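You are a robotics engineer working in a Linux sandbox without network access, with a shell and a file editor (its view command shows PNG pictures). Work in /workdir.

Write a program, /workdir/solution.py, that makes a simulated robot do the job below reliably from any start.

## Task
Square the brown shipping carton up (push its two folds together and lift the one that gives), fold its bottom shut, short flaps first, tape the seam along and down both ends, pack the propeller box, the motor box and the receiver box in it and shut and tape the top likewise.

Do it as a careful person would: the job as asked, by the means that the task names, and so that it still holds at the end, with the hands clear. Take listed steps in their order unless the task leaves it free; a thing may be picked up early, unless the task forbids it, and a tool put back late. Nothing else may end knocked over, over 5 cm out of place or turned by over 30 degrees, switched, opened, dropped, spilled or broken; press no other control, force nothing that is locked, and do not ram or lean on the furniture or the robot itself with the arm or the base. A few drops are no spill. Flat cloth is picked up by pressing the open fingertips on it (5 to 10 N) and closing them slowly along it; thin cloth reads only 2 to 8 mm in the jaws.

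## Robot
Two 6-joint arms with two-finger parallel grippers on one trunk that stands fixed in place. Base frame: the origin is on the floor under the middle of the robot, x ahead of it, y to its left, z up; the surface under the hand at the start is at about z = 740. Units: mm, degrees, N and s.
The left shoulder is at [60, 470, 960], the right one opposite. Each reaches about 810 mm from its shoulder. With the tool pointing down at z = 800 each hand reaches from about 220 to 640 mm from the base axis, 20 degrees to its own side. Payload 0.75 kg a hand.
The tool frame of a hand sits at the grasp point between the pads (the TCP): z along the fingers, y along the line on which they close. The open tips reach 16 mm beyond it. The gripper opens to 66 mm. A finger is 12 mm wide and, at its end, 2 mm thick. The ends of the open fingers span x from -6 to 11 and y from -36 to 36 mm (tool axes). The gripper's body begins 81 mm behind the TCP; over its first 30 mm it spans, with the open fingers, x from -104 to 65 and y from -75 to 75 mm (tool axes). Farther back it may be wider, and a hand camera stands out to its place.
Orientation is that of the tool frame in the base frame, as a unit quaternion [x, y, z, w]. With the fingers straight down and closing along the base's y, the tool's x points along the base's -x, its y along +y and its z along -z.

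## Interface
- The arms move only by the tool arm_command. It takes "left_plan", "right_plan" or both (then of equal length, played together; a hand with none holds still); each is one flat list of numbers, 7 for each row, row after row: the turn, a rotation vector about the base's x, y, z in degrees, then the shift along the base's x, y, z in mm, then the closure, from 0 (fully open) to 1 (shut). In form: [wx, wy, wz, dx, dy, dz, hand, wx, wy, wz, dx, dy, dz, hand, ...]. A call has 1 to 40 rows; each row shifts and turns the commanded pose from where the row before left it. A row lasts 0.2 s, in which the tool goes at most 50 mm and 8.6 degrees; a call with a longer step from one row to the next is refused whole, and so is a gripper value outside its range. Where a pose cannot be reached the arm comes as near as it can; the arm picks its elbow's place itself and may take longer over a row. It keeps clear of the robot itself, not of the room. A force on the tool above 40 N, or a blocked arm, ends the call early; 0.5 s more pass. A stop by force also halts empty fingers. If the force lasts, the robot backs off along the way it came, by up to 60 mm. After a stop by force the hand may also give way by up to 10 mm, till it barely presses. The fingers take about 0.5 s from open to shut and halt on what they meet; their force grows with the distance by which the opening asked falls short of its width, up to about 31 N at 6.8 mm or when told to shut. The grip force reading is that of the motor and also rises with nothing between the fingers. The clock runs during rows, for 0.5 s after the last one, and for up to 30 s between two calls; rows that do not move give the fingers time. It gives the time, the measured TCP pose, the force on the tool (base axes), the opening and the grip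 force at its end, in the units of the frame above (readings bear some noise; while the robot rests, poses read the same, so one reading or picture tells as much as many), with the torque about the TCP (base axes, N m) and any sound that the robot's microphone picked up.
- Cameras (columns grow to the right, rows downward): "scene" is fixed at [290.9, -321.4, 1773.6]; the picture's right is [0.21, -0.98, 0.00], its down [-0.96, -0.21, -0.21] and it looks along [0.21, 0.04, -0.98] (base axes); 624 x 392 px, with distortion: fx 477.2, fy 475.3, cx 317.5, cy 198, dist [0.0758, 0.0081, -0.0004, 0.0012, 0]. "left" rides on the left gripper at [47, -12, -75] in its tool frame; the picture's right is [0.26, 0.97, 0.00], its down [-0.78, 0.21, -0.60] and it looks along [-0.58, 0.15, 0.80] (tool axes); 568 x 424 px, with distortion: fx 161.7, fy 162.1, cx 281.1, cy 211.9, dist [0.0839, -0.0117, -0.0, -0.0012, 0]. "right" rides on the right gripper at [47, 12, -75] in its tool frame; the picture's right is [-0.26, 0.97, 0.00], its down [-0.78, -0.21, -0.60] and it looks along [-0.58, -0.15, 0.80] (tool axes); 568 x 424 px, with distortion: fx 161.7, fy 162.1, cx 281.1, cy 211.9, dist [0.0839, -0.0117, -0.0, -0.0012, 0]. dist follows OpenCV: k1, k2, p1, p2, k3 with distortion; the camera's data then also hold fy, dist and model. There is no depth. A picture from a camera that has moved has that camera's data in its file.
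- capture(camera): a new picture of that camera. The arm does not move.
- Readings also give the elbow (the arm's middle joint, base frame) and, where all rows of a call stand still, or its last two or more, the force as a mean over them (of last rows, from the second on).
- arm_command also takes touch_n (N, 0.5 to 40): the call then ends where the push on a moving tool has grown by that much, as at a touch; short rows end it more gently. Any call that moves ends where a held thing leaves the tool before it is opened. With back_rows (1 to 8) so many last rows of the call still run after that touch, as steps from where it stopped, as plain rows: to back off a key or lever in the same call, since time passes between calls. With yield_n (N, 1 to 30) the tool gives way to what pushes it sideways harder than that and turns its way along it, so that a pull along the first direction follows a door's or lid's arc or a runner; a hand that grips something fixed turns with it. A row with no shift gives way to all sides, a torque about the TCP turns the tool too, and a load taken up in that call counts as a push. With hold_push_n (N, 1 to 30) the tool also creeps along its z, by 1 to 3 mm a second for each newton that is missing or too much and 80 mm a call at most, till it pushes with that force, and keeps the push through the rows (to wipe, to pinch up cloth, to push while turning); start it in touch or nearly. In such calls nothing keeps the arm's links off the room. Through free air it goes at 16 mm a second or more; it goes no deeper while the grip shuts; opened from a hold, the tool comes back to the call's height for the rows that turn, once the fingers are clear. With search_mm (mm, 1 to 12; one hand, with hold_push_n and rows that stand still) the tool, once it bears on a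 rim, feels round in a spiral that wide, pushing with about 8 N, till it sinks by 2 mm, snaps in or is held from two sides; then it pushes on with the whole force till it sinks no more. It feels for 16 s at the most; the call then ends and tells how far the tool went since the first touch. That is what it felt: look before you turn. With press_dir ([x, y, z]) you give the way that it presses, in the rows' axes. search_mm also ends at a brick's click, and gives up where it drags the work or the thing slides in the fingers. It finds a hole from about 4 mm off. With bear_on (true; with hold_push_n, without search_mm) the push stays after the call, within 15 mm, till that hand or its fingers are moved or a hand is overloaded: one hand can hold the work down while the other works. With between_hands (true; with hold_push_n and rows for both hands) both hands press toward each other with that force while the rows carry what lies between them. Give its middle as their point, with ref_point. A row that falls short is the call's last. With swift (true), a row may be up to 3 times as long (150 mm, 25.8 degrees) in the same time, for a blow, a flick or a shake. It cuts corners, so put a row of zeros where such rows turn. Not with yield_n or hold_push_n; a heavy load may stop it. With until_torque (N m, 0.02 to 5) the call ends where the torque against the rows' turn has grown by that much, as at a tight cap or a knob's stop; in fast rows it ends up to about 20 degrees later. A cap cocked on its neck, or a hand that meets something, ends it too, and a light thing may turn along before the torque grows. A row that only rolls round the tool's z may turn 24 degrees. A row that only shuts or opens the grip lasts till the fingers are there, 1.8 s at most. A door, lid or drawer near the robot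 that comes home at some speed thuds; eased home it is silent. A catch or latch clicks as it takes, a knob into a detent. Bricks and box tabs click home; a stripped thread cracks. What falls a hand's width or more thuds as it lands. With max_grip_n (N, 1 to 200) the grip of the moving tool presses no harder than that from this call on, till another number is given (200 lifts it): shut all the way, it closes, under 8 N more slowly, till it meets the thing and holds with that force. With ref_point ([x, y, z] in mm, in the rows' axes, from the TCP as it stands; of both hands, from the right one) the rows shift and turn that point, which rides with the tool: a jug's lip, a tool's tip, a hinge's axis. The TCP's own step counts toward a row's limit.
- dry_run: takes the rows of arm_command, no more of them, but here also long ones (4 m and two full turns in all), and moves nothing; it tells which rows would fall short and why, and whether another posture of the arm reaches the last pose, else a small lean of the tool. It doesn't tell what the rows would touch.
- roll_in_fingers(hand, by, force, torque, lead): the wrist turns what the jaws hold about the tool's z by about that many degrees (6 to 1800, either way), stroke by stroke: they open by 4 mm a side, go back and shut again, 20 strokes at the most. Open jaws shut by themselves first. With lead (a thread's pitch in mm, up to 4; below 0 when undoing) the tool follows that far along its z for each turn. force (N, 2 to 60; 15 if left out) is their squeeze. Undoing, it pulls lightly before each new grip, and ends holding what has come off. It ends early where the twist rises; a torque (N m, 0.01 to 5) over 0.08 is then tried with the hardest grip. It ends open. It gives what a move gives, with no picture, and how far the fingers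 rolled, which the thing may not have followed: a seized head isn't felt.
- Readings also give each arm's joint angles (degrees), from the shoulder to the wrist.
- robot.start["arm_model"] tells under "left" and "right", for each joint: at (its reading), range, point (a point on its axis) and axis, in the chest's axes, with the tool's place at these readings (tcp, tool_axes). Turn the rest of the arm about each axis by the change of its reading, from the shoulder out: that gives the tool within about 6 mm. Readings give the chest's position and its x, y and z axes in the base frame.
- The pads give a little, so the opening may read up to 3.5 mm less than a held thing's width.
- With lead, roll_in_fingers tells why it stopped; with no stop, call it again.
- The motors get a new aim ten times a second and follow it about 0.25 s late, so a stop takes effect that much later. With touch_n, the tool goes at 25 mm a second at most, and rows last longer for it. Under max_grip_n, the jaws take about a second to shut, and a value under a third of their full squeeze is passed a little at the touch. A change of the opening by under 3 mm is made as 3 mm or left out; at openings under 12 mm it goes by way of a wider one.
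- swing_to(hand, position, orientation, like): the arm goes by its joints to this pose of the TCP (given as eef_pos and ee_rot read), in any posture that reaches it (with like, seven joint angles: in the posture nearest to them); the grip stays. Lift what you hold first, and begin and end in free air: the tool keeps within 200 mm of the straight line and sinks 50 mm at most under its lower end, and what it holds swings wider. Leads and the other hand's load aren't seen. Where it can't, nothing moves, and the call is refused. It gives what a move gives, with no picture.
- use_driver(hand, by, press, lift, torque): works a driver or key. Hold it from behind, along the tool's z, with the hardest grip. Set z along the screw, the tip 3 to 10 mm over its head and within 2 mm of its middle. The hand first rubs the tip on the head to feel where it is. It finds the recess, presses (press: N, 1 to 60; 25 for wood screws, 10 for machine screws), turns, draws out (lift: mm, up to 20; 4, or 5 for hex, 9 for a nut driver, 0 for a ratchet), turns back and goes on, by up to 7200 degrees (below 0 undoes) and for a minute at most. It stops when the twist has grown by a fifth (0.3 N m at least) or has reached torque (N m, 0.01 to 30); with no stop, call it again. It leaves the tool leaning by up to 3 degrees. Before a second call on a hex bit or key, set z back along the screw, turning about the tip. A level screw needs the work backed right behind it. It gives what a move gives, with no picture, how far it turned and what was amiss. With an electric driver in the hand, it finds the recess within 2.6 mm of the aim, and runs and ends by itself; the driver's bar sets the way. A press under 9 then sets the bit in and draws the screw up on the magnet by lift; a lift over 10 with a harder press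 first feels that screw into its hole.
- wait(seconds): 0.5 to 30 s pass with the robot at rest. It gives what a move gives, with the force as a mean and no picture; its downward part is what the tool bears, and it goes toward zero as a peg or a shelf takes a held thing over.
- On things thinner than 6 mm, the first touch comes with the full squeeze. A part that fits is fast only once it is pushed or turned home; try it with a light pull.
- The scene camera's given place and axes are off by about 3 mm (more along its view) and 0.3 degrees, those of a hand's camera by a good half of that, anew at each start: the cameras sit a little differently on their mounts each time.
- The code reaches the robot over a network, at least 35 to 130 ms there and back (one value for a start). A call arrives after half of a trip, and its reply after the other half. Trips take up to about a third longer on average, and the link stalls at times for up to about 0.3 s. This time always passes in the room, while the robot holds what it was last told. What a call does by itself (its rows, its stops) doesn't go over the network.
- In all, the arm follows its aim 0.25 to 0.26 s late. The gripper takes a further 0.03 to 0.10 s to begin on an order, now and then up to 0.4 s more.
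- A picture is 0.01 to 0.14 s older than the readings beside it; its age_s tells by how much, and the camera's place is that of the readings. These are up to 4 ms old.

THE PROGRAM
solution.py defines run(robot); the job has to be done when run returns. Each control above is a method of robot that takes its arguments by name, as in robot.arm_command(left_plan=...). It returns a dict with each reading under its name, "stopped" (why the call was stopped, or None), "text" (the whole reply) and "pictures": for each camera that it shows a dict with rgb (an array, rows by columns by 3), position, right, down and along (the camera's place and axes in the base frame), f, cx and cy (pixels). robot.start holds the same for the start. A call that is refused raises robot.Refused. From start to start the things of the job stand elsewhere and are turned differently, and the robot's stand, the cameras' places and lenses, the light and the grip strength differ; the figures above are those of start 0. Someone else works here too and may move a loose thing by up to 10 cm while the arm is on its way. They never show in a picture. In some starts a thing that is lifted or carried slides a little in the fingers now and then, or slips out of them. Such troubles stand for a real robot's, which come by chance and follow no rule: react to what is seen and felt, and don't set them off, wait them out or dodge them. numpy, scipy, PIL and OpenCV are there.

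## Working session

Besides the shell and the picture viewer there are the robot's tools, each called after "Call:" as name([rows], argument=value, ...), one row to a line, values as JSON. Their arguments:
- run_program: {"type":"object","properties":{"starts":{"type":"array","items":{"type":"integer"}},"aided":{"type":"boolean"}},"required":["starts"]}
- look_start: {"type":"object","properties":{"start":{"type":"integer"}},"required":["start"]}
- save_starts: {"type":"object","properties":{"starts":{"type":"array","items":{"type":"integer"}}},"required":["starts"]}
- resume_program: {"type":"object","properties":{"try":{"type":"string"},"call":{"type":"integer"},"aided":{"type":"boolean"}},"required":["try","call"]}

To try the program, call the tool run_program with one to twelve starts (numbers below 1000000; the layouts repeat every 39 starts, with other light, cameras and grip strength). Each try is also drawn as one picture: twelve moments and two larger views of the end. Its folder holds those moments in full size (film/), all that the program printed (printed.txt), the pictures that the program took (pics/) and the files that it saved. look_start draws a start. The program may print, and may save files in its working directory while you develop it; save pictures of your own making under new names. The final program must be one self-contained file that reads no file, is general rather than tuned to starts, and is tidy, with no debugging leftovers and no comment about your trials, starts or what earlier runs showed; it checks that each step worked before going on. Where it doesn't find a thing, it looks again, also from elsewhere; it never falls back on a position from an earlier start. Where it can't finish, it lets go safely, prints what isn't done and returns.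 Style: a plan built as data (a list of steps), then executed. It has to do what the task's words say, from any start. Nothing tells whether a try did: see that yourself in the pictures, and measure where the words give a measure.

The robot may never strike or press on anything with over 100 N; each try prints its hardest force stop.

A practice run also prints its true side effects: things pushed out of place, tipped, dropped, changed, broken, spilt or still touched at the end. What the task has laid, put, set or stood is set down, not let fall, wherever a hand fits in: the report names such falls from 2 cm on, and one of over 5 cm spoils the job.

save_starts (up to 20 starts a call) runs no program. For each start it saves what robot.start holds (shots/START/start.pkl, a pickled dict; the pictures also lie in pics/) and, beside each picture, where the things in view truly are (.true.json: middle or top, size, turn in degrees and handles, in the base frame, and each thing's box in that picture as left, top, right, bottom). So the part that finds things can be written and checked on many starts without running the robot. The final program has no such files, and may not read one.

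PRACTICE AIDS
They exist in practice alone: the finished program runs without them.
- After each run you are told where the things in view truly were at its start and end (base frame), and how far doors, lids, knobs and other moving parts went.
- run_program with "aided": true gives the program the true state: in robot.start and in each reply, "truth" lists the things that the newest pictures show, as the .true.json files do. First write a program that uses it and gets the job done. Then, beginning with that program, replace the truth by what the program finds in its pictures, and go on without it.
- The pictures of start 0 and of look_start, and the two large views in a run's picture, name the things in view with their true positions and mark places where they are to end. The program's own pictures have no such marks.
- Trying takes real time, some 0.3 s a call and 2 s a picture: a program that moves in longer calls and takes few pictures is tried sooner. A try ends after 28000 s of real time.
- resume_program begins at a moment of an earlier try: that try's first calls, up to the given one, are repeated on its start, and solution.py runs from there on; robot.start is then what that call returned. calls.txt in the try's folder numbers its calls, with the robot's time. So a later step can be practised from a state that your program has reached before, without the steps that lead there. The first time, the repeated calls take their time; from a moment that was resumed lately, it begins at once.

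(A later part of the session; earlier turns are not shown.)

```bash
cd /workdir; sed -n 1,420p dev/job.py
```

```text
import sys; sys.path.insert(0,'/workdir/dev')
from eye import *

SIDE = {"left": 1, "right": -1}
AWAY = {hand: (A([250, 400 * SIDE[hand], 1040.0]), leaning(X, 10, Y)) for hand in HANDS}


def survey_poses(hand, middle, gaze, count=5):
    """Poses on the hand's own side that show it the flat carton, with the wrist set as differently as may be."""
    rng, options = np.random.default_rng(0), []
    while len(options) < 40:
        p = rng.uniform([250, 140, 900], [390, 240, 990]) * [1, SIDE[hand], 1] + max(middle[1], -230) * Y
        toward = turn(Z * rng.uniform(-60, 60)) @ level(middle - SHOULDER[hand])
        R = leaning(toward, rng.uniform(0, 55), turn(Z * rng.uniform(-100, 100)) @ np.cross(Z, toward))
        if R @ gaze @ unit(middle - p) > 0.87 and ease(hand, p, R) > 12:
            options.append((inverse(hand, p, R), p, R))
    chosen = options[:1]
    while len(chosen) < count:
        chosen.append(max(options, key=lambda o: min(norm((o[0] - c[0]) * [2, 2, 2, 1, 2, 0.7]) for c in chosen)))
    return [pose[1:] for pose in sorted(chosen, key=lambda c: c[0][5])]


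def stance(yaw, swing, lean, roll):
    """Tool axes that point down, leaning toward the bearing yaw + swing, with the camera on the side yaw + roll."""
    return turn(lean * heading(yaw + swing - 90)) @ tool(-Z, heading(yaw + roll - 90))


def pressing(hand, spot):
    """Pose in which both open fingertips stand on a spot, leaning no more than the reach asks."""
    toward = level(spot - SHOULDER[hand])
    options = []
    for lean in range(0, 60, 5):
        R = leaning(toward, lean, np.cross(Z, toward))
        p = at(spot - TIP * R[:, 2], spot[2] + lowest(R))
        options.append((min(ease(hand, p, R), 12) - lean / 100, p, R))
    return max(options, key=lambda option: option[0])[1:]


def flap_grip(hinge, axes, outward, bend, fan, reach):
    """Pose for pinching a long bottom flap; outward is +1 for the back one and -1 for the front one."""
    u, n, h = axes.T
    k, s = cs(bend)
    along, normal = -k * n + outward * s * h, s * n + outward * k * h
    k, s = cs(fan)
    return hinge + reach * along, tool(-k * along - outward * s * u, -normal)


HAND_BODY = A([block((-28, 28), (-69, 69), (-81, -60)), block((-35, 35), (-78, 78), (-105, -81)),
               block((-104, -30), (-22, 22), (-145, -100)), block((35, 65), (-27, 27), (-100, -65)),
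               block((-32, 32), (-35, 35), (-215, -105))])
FINGERS = A([block((-8, 12), (-42, 42), (-20, 16)), block((-22, 22), (-60, 60), (-60, -20))])
HAND_SKIN = skin(HAND_BODY)
FURNITURE = A([block((-500, 172), (-900, 900), (0, 835)), block((-500, 1500), (-1500, 1500), (0, TABLE))])


def room(hand, p, R, solids):
    """How well a pose keeps clear of the arm's limits and the hand's body of the solids; below 0 it won't do."""
    worth = ease(hand, p, R)
    if worth < 0:
        return worth
    return min(worth, distance(p + HAND_SKIN @ R.T, np.concatenate([solids, FURNITURE])) - 6)


def limb(hand, q, load):
    """The solids of a forearm and its hand with what it holds."""
    p, R = forward(hand, q)
    forearm = A([block((-30, 30), (-30, 30), (-FOREARM, 0))])
    return np.concatenate([placed(np.concatenate([HAND_BODY, FINGERS, *load]), p, R),
                           placed(forearm, p - HAND * R[:, 2], turn(Z * q[0]) @ turn(Y * (q[1] + q[2])))])


def route(hand, start, end, load, solids):
    """Joint angles to pass through so that the arm gets from start to end clear of the solids."""
    index, weights, _ = rim(limb(hand, start, load), 30)

    def gap(q):
        return distance(np.einsum("ni,nij->nj", weights, limb(hand, q, load)[index]), solids)

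    def clear(a, b):
        count = int(abs((b - a) * [1, 1, 1, 0.6, 0.6, 0.3]).max() / 2.5) + 2
        for q in rng.permutation(np.linspace(a, b, count)):
            if gap(q) < min(30, *(0.8 * g + norm((q - e)[:5]) / 3 for e, g in ends)):
                return False
        return True

    rng, ends = np.random.default_rng(0), [(q, gap(q)) for q in (start, end)]
    if clear(start, end):
        return [end]
    for spread in np.linspace(0.3, 2, 400):
        vias = np.linspace(start, end, 4)[1:3] + spread * (rng.normal(size=(2, 6)) * 7 + rng.normal(size=6) * 10 - [0, 12, 0, 0, 0, 0])
        way = [start, *vias, end]
        if all(q[4] > 15 and ease(hand, *forward(hand, q)) > 5 for q in vias) and all(map(clear, way, way[1:])):
            return way[1:]
    raise Trouble(f"the {hand} hand finds no free way")


def against(spot, normal, z, sense=1):
    """Pose in which both open fingertips touch a face on either side of a spot."""
    R = tool(z, sense * np.cross(normal, z))
    return spot - R @ [3.5, 0, TIP] + 6.5 * abs(R[:, 0] @ normal) * normal, R


def slant(yaw, lean):
    k, s = cs(lean)
    return s * heading(yaw) - k * Z


GUN_GRIP = A([-53, -18, -6.0])
GUN_TOOL = tool(slant(0, 50), -Y)


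GUN = placed(A([block((-154, -24), (-29, -5), (-18, 18)), block((-18, 93), (-48, 63), (-29, 25)),
                block((93, 154), (-63, -15), (-29, 25))]), -GUN_TOOL.T @ GUN_GRIP, GUN_TOOL.T)


def gun_pose(roller, travel, pitch, grip=GUN_GRIP, hand=GUN_TOOL):
    k, s = cs(pitch)
    axes = np.column_stack([-k * travel - s * Z, k * Z - s * travel, np.cross(Z, travel)])
    return roller + axes @ (grip - ROLLER), axes @ hand


# The roller's way over the carton: along the seam, above the top, the gun's pitch, the push along and the push up.
START_WALL = [(-135, -60, 88, 6, 0), (-135, -40, 86, 6, 0), (-135, -22, 82, 6, 0), (-135, -8, 76, 5, 0), (-133, 6, 68, 2.5, 0),
              (-116, 14, 61, 1.5, 0), (-106, 9, 60, 2, -5), (-94, 9, 60, 3, -10), (-90, 9, 60, 0, -3)]
SEAM = [(-80, 9, 52, 3, -10), (-50, 9, 42, 3, -10), (-15, 9, 38, 3, -10), (20, 9, 36, 3, -10), (55, 9, 35, 3, -10),
        (88, 9, 34, 3, -10), (112, 9, 33, 3, -9)]
END_WALL = [(130, 6, 32, 2, -4), (140, -4, 30, 0, -2), (135, -14, 30, -5, -2), (135, -34, 30, -7, -2), (135, -58, 30, -7, -2)]
CUT = [(135, -58, 44, -7, 0), (138, -58, 56, -7, 0), (143, -58, 68, -6, 0)]


def wall_grips(place, height, roll, push=0, gap=0):
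    """Both hands' open fingertips on the long walls, rolled about the line between them."""
    across, grips = heading(place[2] + 90), {}
    for hand, side in SIDE.items():
        inward = side * across
        R = turn(roll * across) @ tool(inward, np.cross(inward, Z)) @ turn(-9 * cs(roll)[0] * Y)
        grips[hand] = at(place, height) - (SHORT / 2 + BOARD + gap) * inward - R @ [3.5, 0, TIP], R, 0, push * inward
    return grips


def box_grip(foot, yaw, size, lean=10, tilt=0):
    """Pose for holding a box whose underside's middle is at foot; the camera is on the side away from yaw."""
    axes = turn(Z * yaw) @ turn(X * tilt)
    return foot + axes @ [6, 0, size[2] - 6], axes @ tool(slant(0, lean), Y)


def together(stages):
    return {hand: [stage[hand] for stage in stages] for hand in HANDS}


class Job:
    upright, loads = False, {'left': [], 'right': []}
    BACK_AT, FRONT_AT, BACK_FAN, FRONT_FAN, REACH = 175, 88, 4, 28, 78

    def __init__(self, robot):
        self.robot, self.body = robot, Body(robot)
        self.eyes = Eyes(robot, self.body)

    def obstacles(self):
        return np.concatenate([FURNITURE, standing(self.carton, self.upright)])

    def travel(self, within=9, **goals):
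        """Take the hands to far poses, one after the other, round whatever is in the way."""
        body = self.body
        for hand, (p, R, *rest) in goals.items():
            other = HANDS[hand == "left"]
            solids = np.concatenate([self.obstacles(), limb(other, body[other].q, self.loads[other])])
            way = route(hand, body[hand].aim, body[hand].solve(p, R, None), self.loads[hand], solids); print('   route', hand, len(way))
            body.go(**{hand: [(*forward(hand, q), *rest[:1]) for q in way]}, by_joints=True, within=within)

    def see_blank(self):
        flat = find_blank(self.eyes.look())
        print('   blank', flat, self.robot.truth.get('c', {}).get('centre'), self.robot.truth.get('c', {}).get('yaw'))
        return flat

    def calibrate(self):
        body, eyes = self.body, self.eyes
        scene = eyes.look()
        flat = find_blank(scene)
        middle = at(flat, TABLE) + SHORT / 2 * heading(flat[2])
        shots = {hand: [] for hand in HANDS}
        for left, right in zip(*(survey_poses(hand, middle, eyes.mounts[hand][1][:, 2]) for hand in HANDS)):
            body.go(left=left, right=right, by_joints=True, within=99)
            for hand in HANDS:
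                shots[hand].append((eyes.look(hand), body[hand].q))
        eyes.calibrate(scene, shots, flat)

    def opening_grips(self, x, y, yaw, rise, lift, angle, back_bend, front_bend, pull):
        axes = carton_axes(yaw, rise)
        u, n, h = axes.T
        k, s = cs(angle)
        across = SHORT * (k * u + s * h)
        origin = at(A([x, y, 0]) - across / 2, TABLE + lift + (HINGE_LONG + FLAP) * cs(rise)[1])
        hinge = origin - HINGE_LONG * n
        front = flap_grip(hinge + self.FRONT_AT * u + 2 * h, axes, -1, front_bend, self.FRONT_FAN, self.REACH)
        back = flap_grip(hinge + (self.BACK_AT - SHORT) * u + across + 5 * h, axes, 1, back_bend, self.BACK_FAN, self.REACH)
        force = pull * (k * h - s * u)
        return (*front, None, -force), (*back, None, force)

    def catch_flap(self):
        body = self.body
        flat = self.see_blank()
        origin, axes = at(flat, TABLE), carton_axes(flat[2])
        u, n, _ = axes.T
        spot, hold = pressing("left", origin + 125 * u + 15 * n + 12 * Z)
        hinge = origin + self.BACK_AT * u - HINGE_LONG * n + 11 * Z
        R = flap_grip(hinge, axes, 1, 62, self.BACK_FAN, 0)[1]
        near_tip = TIP * R[:, 2] + SPAN / 2 * R[:, 1]
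        start = at(hinge - (FLAP + 7) * n - near_tip, TABLE + lowest(R))
        body.go(left=(spot + 90 * Z, hold, 0), right=(start + 110 * Z, R, 0), by_joints=True, within=9)
        body.go(left=(spot + 10 * Z,), right=(start + 10 * Z,), within=4)
        body.move(left=[(spot,), (spot, None, None, -15 * Z)], right=(start,), speed=6)
        start[2] = body["right"].p[2]
        body.move(left=(None, None, None, -15 * Z - 2 * n),
                  right=[(start + 2 * Z,), (start + 8 * n + 3.5 * Z,), (start + 10 * n + 5 * Z, None, None, 3 * n)], speed=4)
        self.robot.tr('right')
        for bend, depth in ((10, 6), (25, 8), (40, 10), (55, 12), (66, 14)):
            k, s = cs(bend)
            edge = hinge + FLAP * (s * Z - k * n)
            push = 2.5 * (k * n - s * Z) + min(4, bend / 7) * (k * Z + s * n)
            body.move(left=(None, None, None, -15 * Z - (push @ n) * n), right=(edge + depth * R[:, 2] - near_tip, None, None, push), speed=9)
            self.robot.tr('right')
        p, R = flap_grip(hinge, axes, 1, 62, self.BACK_FAN, self.REACH)
        body.move(right=(p, R, 1), speed=9, hold=2)
        self.robot.tr('right', 'scene')
        if body["right"].width < 1.5:
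            raise Trouble("the flap slipped off the finger")

    def pull_open(self):
        body = self.body
        back_off = level(SHOULDER["left"] - body["left"].p)
        body.move(left=[body.shift("left", 0, None, NO_PUSH), body.shift("left", 30 * Z + 30 * back_off),
                        body.shift("left", 150 * Z + 130 * back_off)], right=body.shift("right", 0, None, NO_PUSH))
        (p, R, *_), back = self.opening_grips(345, -85, -88, 45, 2, 2, 42, 0, 0)
        body.go(left=(p - 150 * R[:, 2], R, 0.45), by_joints=True, within=9)
        body.go(right=back, speed=20)
        body.go(left=(p - 55 * R[:, 2], R, 0.45))
        body.go(left=(p,), speed=12)
        body.move(left=(None, None, 1), hold=3)
        self.robot.tr('left')
        stages = [self.opening_grips(*stage) for stage in (
            (338, -82, -92, 50, 10, 10, 35, 0, 1), (335, -80, -97, 55, 16, 20, 30, 0, 2), (335, -80, -105, 64, 20, 33, 27, 3, 3),
            (335, -80, -112, 72, 20, 45, 25, 5, 3), (340, -75, -121, 82, 20, 58, 22, 8, 3), (350, -70, -131, 90, 18, 75, 20, 10, 3),
            (360, -65, -142, 90, 18, 92, 20, 12, 3), (365, -60, -148, 90, 18, 104, 20, 12, 3), (370, -55, -140, 90, 16, 88, 20, 6, 1),
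            (375, -50, -131, 90, 12, 74, 20, 2, 0), (375, -50, -131, 90, 1, 74, 20, 2, 0))]
        for part in (stages[:8], stages[8:]):
            body.move(left=[front for front, _ in part], right=[back for _, back in part], speed=12)
            self.robot.tr()
        body.move(left=(None, None, 0.5), right=(None, None, 0.5), hold=3)
        body.move(**{hand: body.shift(hand, -60 * body[hand].R[:, 2]) for hand in HANDS}, speed=15)
        body.go(**AWAY, by_joints=True, within=99)
        self.robot.tr()

    def see_carton(self, guess, spread=(20, 20, 8, 10, 8, 8, 8, 8)):
        fit = match(lambda values: standing(values, self.upright), guess, spread, [(self.eyes.look(), 0, 0)], windows=(20, 14, 10, 6, 4, 3, 2))
        print('   carton', fit.values, round(fit.share, 2)); match.share = fit.share
        self.carton = fit.values
        return fit.values

    def fold_grips(self, middle, diagonal, angle, depth, width, push):
        k, s = cs(angle)
        across = A([LONG + SHORT * k, SHORT * s])
        e, bisector = heading(diagonal), heading(diagonal - bearing(across) + angle / 2)
        grips = {}
        for hand, side in SIDE.items():
            R = leaning(side * bisector, 65, np.cross(side * bisector, Z))
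            tips = at(middle, TABLE + FLAP + HINGE_LONG) - side * (e * norm(across) / 2 - depth * bisector)
            grips[hand] = tips - TIP * R[:, 2], R, 1 - width / SPAN, side * push * e
        return grips

    def push_folds(self, guess=(375, -50, -131, 66, 0, 0, -23, 0), end=(350, 30, -95)):
        body, end, goal = self.body, A(end, float), 131
        self.see_carton(A(guess, float))
        for attempt in range(4):
            x, y, yaw, rest = self.carton[:4]
            if rest > 88:
                break
            k, s = cs(rest)
            start = A([x, y, yaw + bearing([LONG + SHORT * k, SHORT * s])])
            width = 24 + (rest - 63) * 0.6
            if attempt == 0:
                body.go(**self.fold_grips(start, start[2], rest, -45, width, 0), by_joints=True, within=5)
            body.go(**self.fold_grips(start, start[2], rest, -8, width, 0), speed=15, within=3)
            stages = []
            for share in np.linspace(0, 1, 6):
                angle = rest + share * (goal - rest)
                k, s = cs(angle)
                force = min(550, 16 * (angle - rest)) * math.hypot(LONG + SHORT * k, SHORT * s) / (LONG * SHORT * s)
                k, s = cs(angle / 2)
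                reach, place = width / 2 / cs(rest / 2)[1] + share, start + share * (end - start)
                stages.append(self.fold_grips(place, place[2], angle, reach * k - 8, 2 * reach * s, force))
            body.move(**{hand: [stage[hand] for stage in stages] for hand in HANDS}, speed=8)
            self.robot.tr()
            body.move(**self.fold_grips(end, end[2], 88, -10, 48, 0), speed=10)
            body.go(**self.fold_grips(end, end[2], 88, -45, 48, 0), speed=20, within=99)
            self.robot.tr()
            goal += (90 - self.see_carton(A([*end[:2], end[2] - 35, 88, *self.carton[4:]]))[3]) / 0.9
        body.go(**AWAY, by_joints=True, within=99)

    def fold_short(self, goal=153):
        body = self.body
        x, y, yaw, _, *flaps = self.carton
        middle = A([x, y, TABLE + HINGE_LONG + (0 if self.upright else FLAP)])
        ways = {}
        for hand, side in SIDE.items():
            inward = side * heading(yaw)
            hinge = middle - inward * LONG / 2 + HINGE_SHORT * Z + 3 * heading(yaw + 90)
            ways[hand] = []
            for bend, reach, lean in ((-12, 70, 25), (0, 70, 25), (15, 70, 25), (30, 69, 25), (45, 67, 25), (65, 64, 25), (85, 60, 25),
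                                      (105, 57, 23), (130, 55, 15), (goal, 55, 2)):
                k, s = cs(bend)
                normal = s * Z - k * inward
                R = leaning(inward, lean, heading(yaw - 90))
                tip = hinge + reach * (k * Z + s * inward) + (BOARD + 1 + 5.5 * abs(R[:, 0] @ normal)) * normal
                push = np.clip(bend / 35, 0, 1) * 240 / reach * (-normal - 0.6 * max(k, 0) * Z)
                ways[hand].append((tip - R @ [3.5, 0, TIP], R, 0, push))
        self.travel(**{hand: (way[0][0] + 40 * Z, way[0][1], way[0][2]) for hand, way in ways.items()})
        body.go(**{hand: way[0] for hand, way in ways.items()}, speed=20)
        body.move(**{hand: way[1:] for hand, way in ways.items()}, speed=9, hold=20)
        self.robot.tr()
        body.move(**{hand: [way[8][:3] + (way[8][3] / 2,), way[7][:3] + (NO_PUSH,), way[6][:3], (way[6][0] + 75 * Z,)] for hand, way in ways.items()}, speed=14)
        self.carton[[5, 7]] = 90
        self.travel(**AWAY, within=99)
        self.robot.tr()
        self.see_carton(self.carton)

    def slide(self, goal):
        """Take the open carton along the table by its back flap."""
        body = self.body
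        height, bend = TABLE + 2 * HINGE_LONG + (0 if self.upright else FLAP), -self.carton[6]

        def grip(place, fan, reach=72):
            x, y, yaw = place
            hinge = A([x, y, height]) + (SHORT + BOARD) / 2 * heading(yaw + 90)
            return flap_grip(hinge, carton_axes(yaw, 90), 1, bend, fan, reach)

        places = np.linspace(self.carton[:3], goal, 5)
        fan = max(range(0, 50, 5), key=lambda fan: min(25, *(ease("right", *grip(place, fan)) for place in places)) - fan / 20)
        print('   fan', fan)
        self.travel(right=(*grip(places[0], fan, 112), 0))
        body.go(right=grip(places[0], fan), speed=15)
        body.move(right=(None, None, 1), hold=3)
        if body["right"].width < 1.5:
            raise Trouble("the fingers missed the flap")
        body.move(right=[grip(place, fan) for place in places[1:]], speed=16)
        self.robot.tr()
        body.move(right=(None, None, 0.3), hold=2)
        body.move(right=grip(goal, fan, 112), speed=20)
        self.carton[:3] = goal
        self.travel(right=AWAY["right"], within=99)
        self.see_carton(self.carton)
        self.robot.tr()

    def fold_long(self):
        body = self.body
        x, y, yaw, _, front, _, back, _ = self.carton
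        rim_middle = A([x, y, TABLE + 2 * HINGE_LONG + (0 if self.upright else FLAP)])
        self.top, across = rim_middle + BOARD * Z, heading(yaw + 90)

        def on_flap(inward, bend, reach):
            k, s = cs(bend)
            normal = s * Z - k * inward
            return rim_middle + 42 * heading(yaw) - inward * SHORT / 2 + reach * (k * Z + s * inward) + BOARD * normal, normal

        def left(bend, reach, force):
            spot, normal = on_flap(across, bend, reach)
            R = leaning(across, 42 + max(bend, 0) / 9, heading(yaw + 180))
            return spot + 16 * heading(yaw) + 6.5 * abs(R[:, 0] @ normal) * normal - R @ [3.5, 0, TIP], R, 0, -force * normal

        def right(bend, reach, force):
            spot, normal = on_flap(-across, bend, reach)
            R = leaning(-across, 42 - bend / 4, -across)
            return spot - R @ [3.5, 35, TIP], R, 0, -force * normal

        brace = left(0, -14, 0)
        start = right(back - 14, 66, 0)
        self.travel(left=(brace[0] - 40 * across, *brace[1:3]), right=(start[0] + 25 * across, *start[1:3]))
        body.go(left=(brace[0] - 6 * across,), right=start, speed=20)
        body.move(left=brace, right=right(back - 3, 66, 0), speed=5)
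        steps = ((back + 15, 66, 2.5), (back + 30, 66, 4.5), (35, 64, 5.5), (55, 62, 6), (75, 59, 6.5), (90, 57, 7))
        for part in (steps[:3], steps[3:]):
            body.move(left=[left(0, -14, force * cs(bend)[0]) for bend, _, force in part], right=[right(*step) for step in part], speed=9)
            self.robot.tr()
        hook = right(90, 57, 10)
        body.move(left=[(brace[0] - 22 * across,), left(front - 14, 70, 0)], right=hook, speed=14)
        steps = ((front, 70, 0), (15, 70, 2.5), (30, 70, 5), (45, 72, 5.5), (58, 80, 5), (70, 89, 4.5), (81, 95, 4.5), (90, 97, 5))
        for part in (steps[:3], steps[3:5], steps[5:]):
            body.move(left=[left(*step) for step in part],
                      right=[(*hook[:3], hook[3] - force * cs(bend)[0] * across) for bend, _, force in part], speed=9)
            self.robot.tr()
            if type(self.robot.r).__name__ != 'Fake' and norm(body['left'].p - body['left'].goal[0]) > 22: raise Trouble('jam')
        body.move(left=(None, None, None, -13 * Z), right=(None, None, None, NO_PUSH))
        body.move(right=body.shift("right", 80 * Z + 40 * across), speed=20)
        self.carton[4:] = 90
        self.travel(right=AWAY["right"], within=99)
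        self.robot.tr('scene', 'left')

    def gun_way(self, place, grip):
        axes = turn(Z * place[2])
        p = at(place, 762) + axes @ [grip, -17, 0]
        return [(p + axes @ [ahead, 0, up], axes @ tool(slant(0, lean), -Y)) for ahead, up, lean in (
            (-20, 90, 35), (0, 0, 35), (5, 50, 35), (20, 100, 42), (60, 200, 54))]

    def take_gun(self, x=443, y=-466, yaw=22):
        body = self.body
        self.gun_place = x, y, yaw
        way = self.gun_way(self.gun_place, -42)
        self.travel(right=(*way[0], 0.2), within=5)
        body.go(right=way[1], speed=12)
        body.move(right=(None, None, 1), hold=4)
        self.bear_gun()
        body.move(right=way[2:], speed=9)
        self.feel_gun()

    def bear_gun(self):
        arm = self.body["right"]
        arm.weight, arm.point = (-GUN_TOOL.T @ GUN_GRIP, 6 * Z), GUN_TOOL.T @ (ROLLER - GUN_GRIP)
        self.loads, self.slip = {"left": [], "right": [GUN]}, np.zeros(6)

    def feel_gun(self):
```

```bash
cd /workdir; sed -n 420,545p dev/job.py; echo ------; cat dev/tp.py; echo ------; cat dev/rig.py; echo -----; cat dev/L; cat /tmp/f.py
```

```text
    def feel_gun(self):
        """See how the gun sits in the fingers. Returns where its roller is."""
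        arm, view = self.body["right"], self.eyes.look("right")

        def pose(slip):
            axes = arm.R @ (turn(slip[3:]) @ GUN_TOOL).T
            return arm.p - axes @ (GUN_GRIP + slip[:3]), axes

        slip, share = match_gun(view, pose, self.slip, A([8, 1.5, 6, 4, 10, 5.0]), (40, 25, 12, 6, 3, 2))
        if share > 0.15:
            self.slip = slip
        p, axes = pose(self.slip)
        self.robot.gun(p, axes, slip, share)
        return p + axes @ ROLLER

    def roller_at(self, along, up, pitch, forward_push=0, upward_push=0):
        travel = heading(self.carton[2])
        roller = self.top + along * travel + up * Z + self.drift * np.cross(Z, travel)
        pose = gun_pose(roller, travel, pitch, GUN_GRIP + self.slip[:3], turn(self.slip[3:]) @ GUN_TOOL)
        return *pose, None, forward_push * travel + upward_push * Z

    def roll(self, way):
        """Lead the roller along a way, keeping it on the seam. Returns what was heard."""
        heard = []
        for step in way:
            self.body.move(right=self.roller_at(*step), speed=8)
            heard.append(self.body.heard)
            self.drift -= 0.6 * (self.feel_gun() - self.top) @ heading(self.carton[2] + 90)
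        return heard

    def tape(self):
        body, self.drift = self.body, 0
        self.travel(right=self.roller_at(-160, -60, 88), within=3)
        self.feel_gun()
        body.go(right=self.roller_at(-146, -60, 88), speed=8)
        self.roll(START_WALL)
        aside = -66 * heading(self.carton[2] + 90) - 30 * heading(self.carton[2])
        body.move(left=[body.shift("left", *step) for step in (
            (0, None, NO_PUSH), (18 * Z,), (18 * Z + aside,), (aside,), (aside, None, -14 * Z))], speed=14)
        self.roll(SEAM + END_WALL)
        for step in CUT:
            if "snap" in self.roll([step])[0]:
                break
        body.move(right=self.roller_at(170, -50, 50), speed=10)
        self.robot.tr()
        body.move(left=[body.shift("left", 0, None, NO_PUSH), body.shift("left", 60 * Z + aside / 2)], speed=20)

    def return_gun(self):
        body, arm = self.body, self.body["right"]
        way = self.gun_way(self.gun_place, -42)
        self.travel(right=way[-1])
        body.move(right=way[-2:0:-1], speed=9)
        arm.weight, arm.point, self.loads["right"] = (NO_PUSH, NO_PUSH), NO_PUSH, []
        body.move(right=(None, None, 0.2), hold=3)
        body.move(right=way[0], speed=15)
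        self.travel(right=AWAY["right"], within=99)
        print('   ', self.robot.tr().get('red tape gun'))

    def turn_over(self, station=(400, -30, 180), end=(380, 40, 180)):
        body = self.body
        place = self.see_carton(self.carton, (8, 8, 3, 2, 0, 0, 0, 0))[:3]
        station, end = (A([*goal[:2], place[2] + wrap(goal[2] - place[2])]) for goal in (station, end))
        self.travel(**wall_grips(place, 856, 0, gap=40))
        body.go(**wall_grips(place, 856, 0, gap=6), speed=12)
        body.move(**together([wall_grips(place, 856, 0), wall_grips(place, 856, 0, 10)]), speed=3, hold=1)
        self.robot.tr()
        body.move(**together([wall_grips(place, 885, 0, 10), wall_grips(station, 930, 0, 10)]), speed=14)
        self.robot.tr()
        body.move(**together([wall_grips(station, 930, roll, 10) for roll in range(15, 181, 15)]), speed=16)
        self.robot.tr()
        body.move(**together([wall_grips(end, 840, 180, 10), wall_grips(end, 813, 180, 10)]), speed=10)
        self.robot.tr()
        body.move(**together([wall_grips(end, 813, 180), wall_grips(end, 822, 180, gap=40)]), speed=10)
        self.upright, self.carton = True, A([*end, 180 - self.carton[3], 0, 0, 0, 0])
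        self.travel(**AWAY, within=99)
        self.see_carton(self.carton)
        self.robot.tr()

    def spread_flaps(self, goal=62):
        body = self.body
        x, y, yaw = self.carton[:3]
        stages = []
        for bend, reach, lean in ((-20, 68, 28), (-4, 68, 26), (13, 68, 24), (30, 66, 20), (45, 64, 16), (goal, 62, 14)):
            k, s = cs(bend)
            stages.append({})
            for hand, side in SIDE.items():
                outward = -side * heading(yaw + 90)
                normal, R = s * Z - k * outward, leaning(-outward, lean, np.cross(outward, Z))
                tip = A([x, y, TABLE + 2 * HINGE_LONG + BOARD]) + SHORT / 2 * outward + reach * (k * Z + s * outward)
                push = -np.clip(bend / 30, 0, 1) * 330 / reach * normal
                stages[-1][hand] = tip + 6 * abs(R[:, 0] @ normal) * normal - R @ [3.5, 0, TIP], R, 0, push
        self.travel(**{hand: (p + 45 * Z, R, 0) for hand, (p, R, *_) in stages[0].items()})
        body.go(**stages[0], speed=15)
        body.move(**together(stages[1:]), speed=9, hold=3)
        self.robot.tr()
        body.move(**{hand: [stages[3][hand][:3] + (NO_PUSH,), stages[1][hand], (stages[1][hand][0] + 45 * Z,)] for hand in HANDS}, speed=14)
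        self.carton[[4, 6]] = -goal / 2
        self.travel(**AWAY, within=99)
        self.see_carton(self.carton)
        self.robot.tr()

    def pick(self, foot, yaw, size, lean=10):
        body = self.body
        yaw = max((yaw, yaw + 180), key=lambda yaw: ease("left", *box_grip(foot, yaw, size, lean)))
        p, R = box_grip(foot, yaw, size, lean)
        self.travel(left=(p + 70 * Z, R, 0), within=4)
        body.go(left=(p,), speed=14)
        body.move(left=(None, None, 1), hold=2)
        axes = turn(Z * yaw)
        self.loads["left"] = [placed(A([block(*((-0.5, 0.5), (-0.5, 0.5), (0, 1)) * A(size)[:, None])]), R.T @ (foot - p), R.T @ axes)]
        body.move(left=(p + 70 * Z,), speed=18)

    def stow(self, size, side):
        body = self.body
        x, y, yaw = self.carton[:3]
        way = [box_grip(A([x, y, z + 0.0]) + side * along * heading(yaw), yaw + 90, size, 10, -side * tilt) for along, z, tilt in (
            (10, 945, 0), (30, 850, 12), (50, 790, 20), (62, 749 + abs(side) * size[1] / 6, 20))]
        self.travel(left=way[0], within=4)
        body.go(left=way[1:3], speed=16)
        body.move(left=way[3], speed=6)
        self.robot.tr()
        body.move(left=(None, None, 0 if side else 1 - (size[1] + 10) / SPAN), hold=2)
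        self.loads["left"] = []
        body.move(left=way[2::-1], speed=18)
------
from rig import *; from job import *
import mo
def gp(j,s,h,psi,fs=0,fz=0):
    t=heading(j.carton[2]); return (*gun_pose(j.top+s*t+h*Z,t,psi,*getattr(j,'held',())),None,fs*t+fz*Z)
def true_gun(j):
    g=j.robot.tr('scene','right').get('red tape gun'); a=j.body['right']
    if type(j.robot.r).__name__=='Fake': return
    c,G=mo.guntruth(g,a.R@GUN_TOOL.T); j.held=G.T@(a.p-c),G.T@a.R
def approach(j):
    j.travel(right=gp(j,-120,70,40)); true_gun(j)
    j.travel(right=gp(j,-158,-50,70),within=4); true_gun(j)
def roll(j,*pts,speed=8,cams=('scene',)):
    j.body.move(right=[gp(j,*p) for p in pts],speed=speed); j.robot.tr(*cams)
def aside(j):
    b=j.body; n=heading(j.carton[2]+90); u=heading(j.carton[2])
    b.move(left=[b.shift('left',0,None,-4*Z),b.shift('left',-62*n-30*u,None,-4*Z),b.shift('left',-62*n-30*u,None,-13*Z)],speed=12); j.robot.tr()
def peek(j,hand,spot,out):
    """look at a spot from the side out"""
    rng=np.random.default_rng(1); place,axes=j.eyes.mounts[hand]; best=(-9,)
    other=HANDS[hand=='left']; sol=np.concatenate([j.obstacles(),limb(other,j.body[other].q,j.loads[other])])
    for _ in range(3000):
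        d=unit(out+rng.normal(size=3)*.55); 
        if d@out<.4: continue
        R=Rotation.random(random_state=rng).as_matrix()
        if R@axes[:,2]@-d<.75: continue
        p=spot+d*rng.uniform(120,220)-R@place
        if ease(hand,p,R)<12: continue
        w=min(distance(skin(limb(hand,inverse(hand,p,R),[]),30),sol),35)+10*(d@out)
        if w>best[0]: best=w,p,R
    print('   peek',best[0]); j.travel(**{hand:best[1:]},within=99); j.robot.tr(hand)
def lift(j):
    j.body.move(left=[j.body.shift('left',0,None,NO_PUSH),j.body.shift('left',60*Z-30*heading(j.carton[2]+90))],speed=20); j.robot.tr()
def away(j,h): j.travel(**{h:AWAY[h]},within=99)
def ends(j,*sides):
    u=heading(j.carton[2])
    for s in sides: h=HANDS[s<0]; peek(j,h,j.top+s*125*u-35*Z,s*u); away(j,h)
def gt(j,*cams):
    T=j.robot.truth; j.robot.truth={}
    for c in cams or ('right',): j.robot.capture(camera=c)
    g=j.robot.truth.get('red tape gun'); a=j.body['right']
    if not g or type(j.robot.r).__name__=='Fake': return
    c=A(g['centre']); hd=A(g['handles'][0]); 
    c,G=mo.guntruth(g,turn(Z*g['yaw'])); z=G.T@a.R[:,2]
    print('    gun',c,g['yaw'],'tilt',g.get('tilt'),'nose %.0f'%math.degrees(G[2,0]),'tcp',(G.T@(a.p-c)).round(),'lam %.0f'%math.degrees(math.atan2(z[0],-z[2])),'yax',(G.T@a.R[:,1]*57).round())
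def hop(j,by=-66,s=0,f=14):
    b=j.body; n=heading(j.carton[2]+90); u=heading(j.carton[2]); d=by*n+s*u
    b.move(left=[b.shift('left',0,None,NO_PUSH),b.shift('left',18*Z),b.shift('left',18*Z+d),b.shift('left',d),b.shift('left',d,None,-f*Z)],speed=14); j.robot.tr()
R_=lambda *p,**k:(roll,*p)
def quiet_gun(j,cam='right'):
    j.robot.truth={}; j.robot.capture(camera=cam); g=j.robot.truth.get('red tape gun'); a=j.body['right']
    if type(j.robot.r).__name__=='Fake': return A([0,0,0])
    c,G=mo.guntruth(g,a.R@j.held[1].T); j.held=G.T@(a.p-c),G.T@a.R
    t=heading(j.carton[2]); B=A([t,np.cross(Z,t),Z]); loc=B@(c+G@ROLLER-j.top); cc=j.robot.truth.get('c',{})
    print('      ro',loc.round(),'psi %.0f cant %.0f yaw %.0f'%(math.degrees(math.atan2(-G[2,0],G[2,1])),math.degrees(G[2,2]),math.degrees(G[:,2]@t)),'tcp',j.held[0].round(),rotvec(j.held[1]@GUN_TOOL.T).round(),cc.get('centre'),cc.get('yaw'))
    return loc
def lay(j,*segs):
    n=heading(j.carton[2]+90); j.bias=getattr(j,'bias',0)
    for seg in segs:
        pts=[gp(j,*p) for p in (seg if isinstance(seg,list) else [seg])]
        j.body.move(right=[(p[0]+j.bias*n,*p[1:]) for p in pts],speed=8)
        j.bias-=0.6*quiet_gun(j)[1]; 
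def along(j,ds):
    b=j.body; d=ds*heading(j.carton[2])
    b.move(left=[b.shift('left',0,None,-7*Z),b.shift('left',d),b.shift('left',d,None,-14*Z)],speed=10); j.robot.tr()

def seetop(j):
    j.see_carton(j.carton,(8,8,3,2,0,0,0,0)); j.top[:2]=j.carton[:2]; print('    true',j.robot.truth.get('c inside top') or [ (k,v) for k,v in j.robot.truth.items() if 'inside' in k])
def approach(j):
    j.held=GUN_GRIP,GUN_TOOL
    j.travel(right=gp(j,-162,-55,88),within=3); quiet_gun(j)
    j.body.go(right=gp(j,-150,-60,88)); quiet_gun(j)

def pack(j,name,side,lean=10):
    j.robot.tr(); b=j.robot.truth[name]; j.pick(at(b['centre'],740),b['yaw'],b['size'],lean); j.stow(b['size'],side); print(j.robot.tr('left','scene').get(name))
------
"""dev harness: logging, truth, resume, fake robot"""
import sys, os, pickle, traceback, time; sys.path.insert(0,'/workdir/dev')
import core
from core import *
import lib
np.set_printoptions(precision=1, suppress=True, linewidth=170)
def log(self,reply,plans):
    out=f"[{self.robot.n} {reply['time_s']:.0f}s] {(reply['stopped'] or '')[:60]}{self.heard}{[(k[:22],v) for k,v in reply.items() if 'reach' in k or 'short' in k] or ''}"
    for h in plans:
        a=self[h]; i=lambda v:' '.join('%.0f'%x for x in v)
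        out+=f" {h[0].upper()} p[{i(a.p)}] e[{i(a.p-a.goal[0])}] r[{i(rotvec(a.R@a.goal[1].T))}] F[{i(a.force)}] w{a.width:.0f}"
    print(out.replace('-0 ','0 ').replace('-0]','0]'))
Body.log=log
class Count:
    def __init__(s,robot,n=0): s.r=robot; s.n=n; s.start=robot.start; s.Refused=robot.Refused; s.truth={}; s.note(s.start)
    def note(s,r):
        for t in r.get('truth',[]) or []: s.truth[t['name'].replace('brown shipping carton','c').strip()]=t
    def __getattr__(s,k):
        if k.startswith('__'): raise AttributeError(k)
        def f(**kw):
            s.n+=1; r=getattr(s.r,k)(**kw); s.note(r); return r
        return f
    def __reduce__(s): return (int,(s.n,))
    def tr(s,*cams):
        if isinstance(s.r,Fake): return s.truth
        s.truth={}
        for c in cams or ('scene',): s.capture(camera=c)
        c=s.truth.get('c',{}); sh=lambda k:''.join(w[0] for w in k.split()).upper().replace('F','f',1) if k.startswith('front') else ''.join(w[0] for w in k.split()).upper()
        an={k[2:]:t['now'] for k,t in s.truth.items() if 'now' in t}
        print('    truth',*[c[k] for k in ('centre','yaw','tilt') if k in c],' '.join(f'{sh(k)}={v:.0f}' for k,v in sorted(an.items(),key=lambda kv:kv[0].split()[1:]+[kv[0]]) if abs(v)>1.5))
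        g=s.truth.get('red tape gun'); job=getattr(Count,'job',None)
        if g and job and g['centre'][2]>790:
            import mo,job as J; a=job.body['right']; c,G=mo.guntruth(g,a.R@J.GUN_TOOL.T); ro=c+G@J.ROLLER; loc=''
            if hasattr(job,'top'): t=heading(job.carton[2]); loc=A([t,np.cross(Z,t),Z])@(ro-job.top)
            print('    roller',ro.round(),loc,'psi %.0f'%math.degrees(math.atan2(-G[2,0],G[2,1])),'cant %.0f'%math.degrees(G[2,2]),'tcp',(G.T@(a.p-c)).round(),'slip',rotvec(G.T@a.R@J.GUN_TOOL.T).round())
        for k in s.truth:
            if not k.startswith('c') and k not in ('red tape gun','leaflet','motor box','propeller box','receiver box'): print('    ',s.truth[k])
        return s.truth
    def gun(s,p,axes,slip,share):
        import mo,job as J; job=Count.job; t=heading(job.carton[2]); B=A([t,np.cross(Z,t),Z]); top=getattr(job,'top',Z); out='      ro %s slip %s %.2f'%((B@(p+axes@J.ROLLER-top)).round(),slip.round(),share)
        g=s.truth.pop('red tape gun',None); c=s.truth.get('c')
        if g and c and not isinstance(s.r,Fake):
            cc,G=mo.guntruth(g,axes); t=heading(c['yaw']); B=A([t,np.cross(Z,t),Z]); top=at(A(c['centre'])+86.75*B[1],top[2])
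            out+=' true %s psi %.0f cant %.0f'%((B@(cc+G@J.ROLLER-top)).round(),math.degrees(math.atan2(-G[2,0],G[2,1])),math.degrees(G[2,2]))
        print(out.replace('. ',' ').replace('.]',']'))
class Fake:
    Refused=ValueError
    def __init__(s,start):
        s.start=pickle.load(open(f'/workdir/shots/{start}/start.pkl','rb')); s.t=0
        import lay; s.start['truth']=list(lay.load(start).values())
        s.q={h:Arm(h,s.start).q for h in HANDS}; s.cmd={h:forward(h,s.q[h]-SAG) for h in HANDS}; s.w={h:66 for h in HANDS}; s.clear=None
        s.HP={h:{} for h in HANDS}
    def pts(s,h):
        w=int(s.w[h]/11+.5)*11
        if w not in s.HP[h]: s.HP[h][w]=lib.handpts(h,w)
        p,R=forward(h,s.q[h]); P=s.HP[h][w]; return p+P@R.T,P[:,2]<-12
    def reply(s):
        r={'stopped':None,'time_s':s.t,'pictures':s.start['pictures']}
        for h in HANDS:
            p,R=forward(h,s.q[h]); j=s.q[h]*([-1,1,1,-1,1,-1] if h=='left' else 1)
            r.update({h+'_eef_pos':p,h+'_ee_rot':Rotation.from_matrix(R).as_quat(),h+'_width':max(s.w[h],3.),h+'_wrist_force':[0,0,0],h+'_joint angles':np.insert(j,2,0)})
        return r
    def arm_command(s,**kw):
        pl={h:A(kw[h+'_plan']).reshape(-1,7) for h in HANDS if h+'_plan' in kw}; m=[999]*4; q6={h:999 for h in pl}
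        for i in range(len(next(iter(pl.values())))):
            for h,P in pl.items():
                r=P[i]; assert norm(r[:3])<8.6 and norm(r[3:6])<50,r
                p,R=s.cmd[h]; s.cmd[h]=(p+r[3:6],turn(r[:3])@R); q=inverse(h,*s.cmd[h],s.q[h]); assert q is not None
                q=q+SAG; d=q-s.q[h]; s.q[h]=s.q[h]+np.sign(d)*np.maximum(abs(d)-FRICTION,0); s.w[h]=66*(1-r[6]); q6[h]=min(q6[h],abs(q[4]))
            (a,ua),(b,ub)=s.pts('left'),s.pts('right'); both=np.vstack([a[ua],b[ub]])
            c=[lib.gap(a,b),np.maximum(both[:,0]-172,both[:,2]-835).min(),both[:,2].min()-740,999 if s.clear is None else lib.gap(both,s.clear)]
            m=np.minimum(m,c); s.t+=.2
        s.t+=.6
        print('        hh %.0f plat %.0f tab %.0f thing %.0f'%tuple(m),*[f'{h[0]}{s.q[h].round().astype(int)} q6>{q6[h]:.0f}' for h in pl])
        return s.reply()
    def capture(s,camera): return s.reply()
    def wait(s,seconds): s.t+=seconds; return s.reply()
def play(robot,Job,steps,state=None):
    """steps: list of (name, args...)"""
    if not isinstance(robot,Fake): sys.stdout=open('log.txt','w',buffering=1)
    if state:
        job=pickle.load(open('/workdir/runs/'+state,'rb')); rb=Count(robot,job.robot); job.robot=job.body.robot=job.eyes.robot=rb
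    else: rb=Count(robot); job=Job(rb)
    Count.job=job
    for st in steps:
        st=st if isinstance(st,tuple) else (st,); name=st[0] if isinstance(st[0],str) else st[0].__name__
        print('==',name,*st[1:])
        try: getattr(job,st[0])(*st[1:]) if isinstance(st[0],str) else st[0](job,*st[1:])
        except Exception: print(traceback.format_exc()[-700:]); break
        if not isinstance(robot,Fake): pickle.dump(job,open(f'{rb.n}.pkl','wb')); print('   saved',rb.n)
    return job
def draw(view,solids,error=np.zeros(6),found=None,sc=2):
    import eye
    im=cv2.resize(np.clip(view.rgb,0,255).astype(np.uint8)[:,:,::-1],None,fx=sc,fy=sc,interpolation=cv2.INTER_CUBIC)
    i,w,r=eye.rim(solids,4); P=np.einsum('ni,nij->nj',w,solids[i]); o=view.place+error[:3]
    ok=(eye.entry(solids,o,P-o)>0.995)&((P-o)@view.axes[:,2]>.4*norm(P-o,axis=1))
    for u in view.pixels(P[ok],error): cv2.circle(im,tuple(int(x) for x in (u+.5)*sc),0,(255,0,0),1)
    if found is not None:
        for u in found[1]: cv2.circle(im,tuple(int(x) for x in (u+.5)*sc),2,(0,0,255),-1)
    return im
def things(path):
    import json
    d=json.load(open(path)); d=d['things'] if isinstance(d,dict) else d
    return {t['name'].replace('brown shipping carton','c').strip():t for t in d}
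-----
#!/bin/bash
# print the newest log
d=$(ls -d /workdir/runs/* | tail -1); echo $d; cut -c1-${W:-170} $d/log.txt | ${@:-cat}; tail -5 $d/printed.txt
import sys; sys.path.insert(0,'/workdir'); sys.path.insert(0,'/workdir/dev')
from rig import *; from job import *
import solution
Job.see_blank=lambda s:A([431,35,-88.])
def sc(s,g,*a,**k): s.carton=A(g,float); return s.carton
Job.see_carton=sc
match.share=1
import job; job.match_gun=lambda v,p,x,*a:(x,1)
def away(j): j.body.go(**AWAY,by_joints=True)
def put(j,*v): j.carton=A(v,float)
play(Fake(31),Job,[away]+[eval(a) if '(' in a else a for a in sys.argv[1:]]+solution.steps)
```

```bash
cd /workdir; python3 dev/lay.py; cat dev/lay.py; ls; ls shots/31 shots/31/pics; cat shots/31/pics/*scene.true.json | head -150
```

```text
 0  500 -244  -83|              |              | 535  101 -159| 435  -39   26| 573  -38   43
 1               | 768 -207  -92| 469 -577  -13| 562    2  134| 302  178   98| 421  115  -75
 2  258 -121  -90| 692 -157  -99|              | 397  203 -120| 384   37  -34| 506  179   78
 3  435 -105  -90|              | 454 -546   10| 366  231  173| 383  107  136| 547  195   80
 4  358 -122  -87|              |              | 416  124  -74| 606   73  113| 527  243   96
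 5  362 -232  -94| 635 -267  -91| 430 -654   -4| 382    4 -169| 323  141  172| 560   62  -45
 6               |              |              | 485  119   67| 343  237   54| 508  262  -89
 7  358  -87  -90|              |              | 438  136  -81| 307  244 -111| 588  163  159
 8  373 -100  -83|              | 442 -481   -2| 433  250   83| 303  112 -103| 563  161   32
 9  385 -105  -90| 764 -190  -90| 404 -546   10| 475  112  -89| 356  182  141| 572  143  165
10  385 -105  -90|              |              | 390  145  -94| 300  200   53| 486  185 -112
11  385 -155  -90|              |              | 352  101 -176| 560   49  -13| 532  158  -23
12  294 -168  -80| 688 -273  -94| 448 -584   -2| 337  178 -175| 315   19  -15| 489   26  166
13               |              |              | 380   19  176| 617   86  -80| 528  121  110
14               | 714 -290  -90| 354 -646   10| 340   45  -94| 250   88  174| 457  116  125
15               |              |              | 469  169  -21| 322  -17   43| 492    5  -28
16  445 -147  -95|              |              | 420   72   91| 560  254  120| 617   50   80
17  466 -110  -71|              |              | 450   97   18| 419  249 -151| 604  183  -37
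18  421 -167 -111|              |              | 399  107   74| 306  102   93| 524   64 -119
19  388 -232  -64| 742 -264  -86|              | 390  180  -94| 323  -34   45| 631   69 -146
20  369   26  -88| 751 -116  -73|              | 461  244   28| 336  242   80| 619  235 -159
21               |              | 442 -565    8| 563   48  -73| 343   32   65| 571  180 -161
22  336  -79 -102|              | 475 -531  -15| 423  168   67| 226  160 -127| 558  172  -63
23  435 -155  -90|              | 454 -596   10| 389   32 -167| 342  157   57| 540   30 -108
24  400 -160  -94|              |              | 335   30    0| 320  174   79| 479  129  -58
25  496  -22  -94|              |              | 405  236 -135| 308   76 -116| 609  184  -19
26  459  -86  -75|              |              | 460  173  167| 307  135  -66| 650  148    3
27               |              |              | 384  261  -29| 317  114   51| 652  129   80
28  292 -133  -76|              |              | 397  110  -96| 302  191   69| 511   20  180
29  435 -155  -90|              |              | 376  180    4| 456   53   74| 642   71  -21
30  434 -237 -124|              |              | 404   62  -57| 296   14  -94| 587   74   39
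31  416  -46  -87|              |              | 431  207 -108| 327  258   94| 642  177  137
32               |              |              | 370  -14  135| 412  165  -30| 542  161  -66
33  388 -110  -74|              |              | 333  144 -135| 518  236  153| 558   74  175
34               | 756 -202  -95| 557 -583   34| 536   84   -4| 310   94  -62| 563  183  -37
35  327 -186  -90| 710 -172  -89|              | 414  185   87| 315   72   92| 497   21  102
36               |              |              | 655  156  -73| 520   51   27| 526  170  171
37  412 -127  -75|              |              | 481  236  -87| 380  141  101| 542   84   57
38               |              |              | 473  -43   79| 351   70  -85| 576  -28  -62
import json,glob,numpy as np
def load(s):
    T={}
    for c in ('left','right','scene'):
        d=json.load(open(f'/workdir/shots/{s}/pics/000_{c}.true.json'))
        if isinstance(d,dict): d=d['things']
        for t in d: T[t['name'].replace('brown shipping carton','c').strip()]=t
    return T
if __name__=='__main__':
  for s in range(39):
    T=load(s); f=lambda k:'%4d %4d %4d'%(*T[k]['centre'][:2],T[k]['yaw']) if k in T else ' '*14
    print('%2d'%s,'|'.join(f(k) for k in ('c','leaflet','red tape gun','propeller box','motor box','receiver box')))
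dev
pics
runs
shots
solution.py
start0
v
shots/31:
pics
start.pkl

shots/31/pics:
000_left.json
000_left.png
000_left.true.json
000_right.json
000_right.png
000_right.true.json
000_scene.json
000_scene.png
000_scene.true.json
{"time_s": 0.0, "things": [{"name": "brown shipping carton", "centre": [416.0, -46.0, 742.0], "size": [240.0, 101.0, 4.0], "yaw": -87.0, "tilt": 0, "foot_top_z": [740.0, 743.0]}, {"name": "propeller box", "centre": [431.0, 207.0, 757.0], "size": [140.0, 45.0, 35.0], "yaw": -108.0, "tilt": 0, "foot_top_z": [740.0, 775.0], "box": [164, 114, 225, 181]}, {"name": "brown shipping carton inside", "top": [371.0, -48.0, 828.0], "size": [228.0, 158.0], "yaw": -87.0}, {"name": "motor box", "centre": [327.0, 258.0, 760.0], "size": [90.0, 48.0, 40.0], "yaw": 94.0, "tilt": 0, "foot_top_z": [740.0, 780.0], "box": [114, 151, 171, 196]}, {"name": "receiver box", "centre": [642.0, 177.0, 755.0], "size": [100.0, 55.0, 30.0], "yaw": 137.0, "tilt": 0, "foot_top_z": [740.0, 770.0], "box": [239, 61, 291, 98]}, {"name": "brown shipping carton left bottom flap", "centre": [324.0, -15.0, 749.0], "handles": [[291.0, -44.0, 750.0]], "moves": "turns", "axis": [0.05, -1.0, 0.03], "pivot": [367.0, -13.0, 749.0], "now": 0.0, "shut_open": [90.0, 0.0], "box": [226, 211, 298, 276]}, {"name": "brown shipping carton front bottom flap", "centre": [322.0, -50.0, 742.0], "handles": [[285.0, -13.0, 742.0]], "moves": "turns", "axis": [-0.05, 1.0, 0.0], "pivot": [365.0, -48.0, 742.0], "now": 0.0, "shut_open": [90.0, 0.0], "box": [237, 253, 303, 308]}, {"name": "brown shipping carton left wall", "centre": [414.0, -11.0, 749.0], "moves": "turns", "axis": [-1.0, -0.05, 0.0], "pivot": [418.0, -96.0, 750.0], "now": 2.0, "shut_open": [90.0, 0.0], "box": [229, 189, 324, 252]}, {"name": "brown shipping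 carton back bottom flap", "centre": [330.0, -220.0, 752.0], "handles": [[297.0, -261.0, 752.0]], "moves": "turns", "axis": [0.05, -1.0, 0.0], "pivot": [373.0, -218.0, 752.0], "now": 0.0, "shut_open": [90.0, 0.0], "box": [277, 254, 405, 357]}, {"name": "brown shipping carton left top flap", "centre": [504.0, -6.0, 749.0], "handles": [[539.0, -5.0, 749.0]], "moves": "turns", "axis": [-0.05, 1.0, -0.03], "pivot": [461.0, -8.0, 749.0], "now": 0.0, "shut_open": [90.0, 0.0], "box": [261, 140, 344, 212]}, {"name": "brown shipping carton back wall", "centre": [424.0, -215.0, 752.0], "moves": "turns", "axis": [-1.0, -0.05, 0.0], "pivot": [430.0, -335.0, 750.0], "now": 178.0, "shut_open": [90.0, 0.0], "box": [298, 211, 431, 318]}, {"name": "brown shipping carton front top flap", "centre": [510.0, -41.0, 742.0], "handles": [[544.0, -40.0, 742.0]], "moves": "turns", "axis": [0.05, -1.0, 0.0], "pivot": [466.0, -43.0, 742.0], "now": 0.0, "shut_open": [90.0, 0.0], "box": [277, 139, 347, 212]}, {"name": "brown shipping carton back top flap", "centre": [518.0, -211.0, 752.0], "handles": [[552.0, -209.0, 752.0]], "moves": "turns", "axis": [-0.05, 1.0, 0.0], "pivot": [475.0, -213.0, 752.0], "now": 0.0, "shut_open": [90.0, 0.0], "box": [326, 177, 450, 271]}]}
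```

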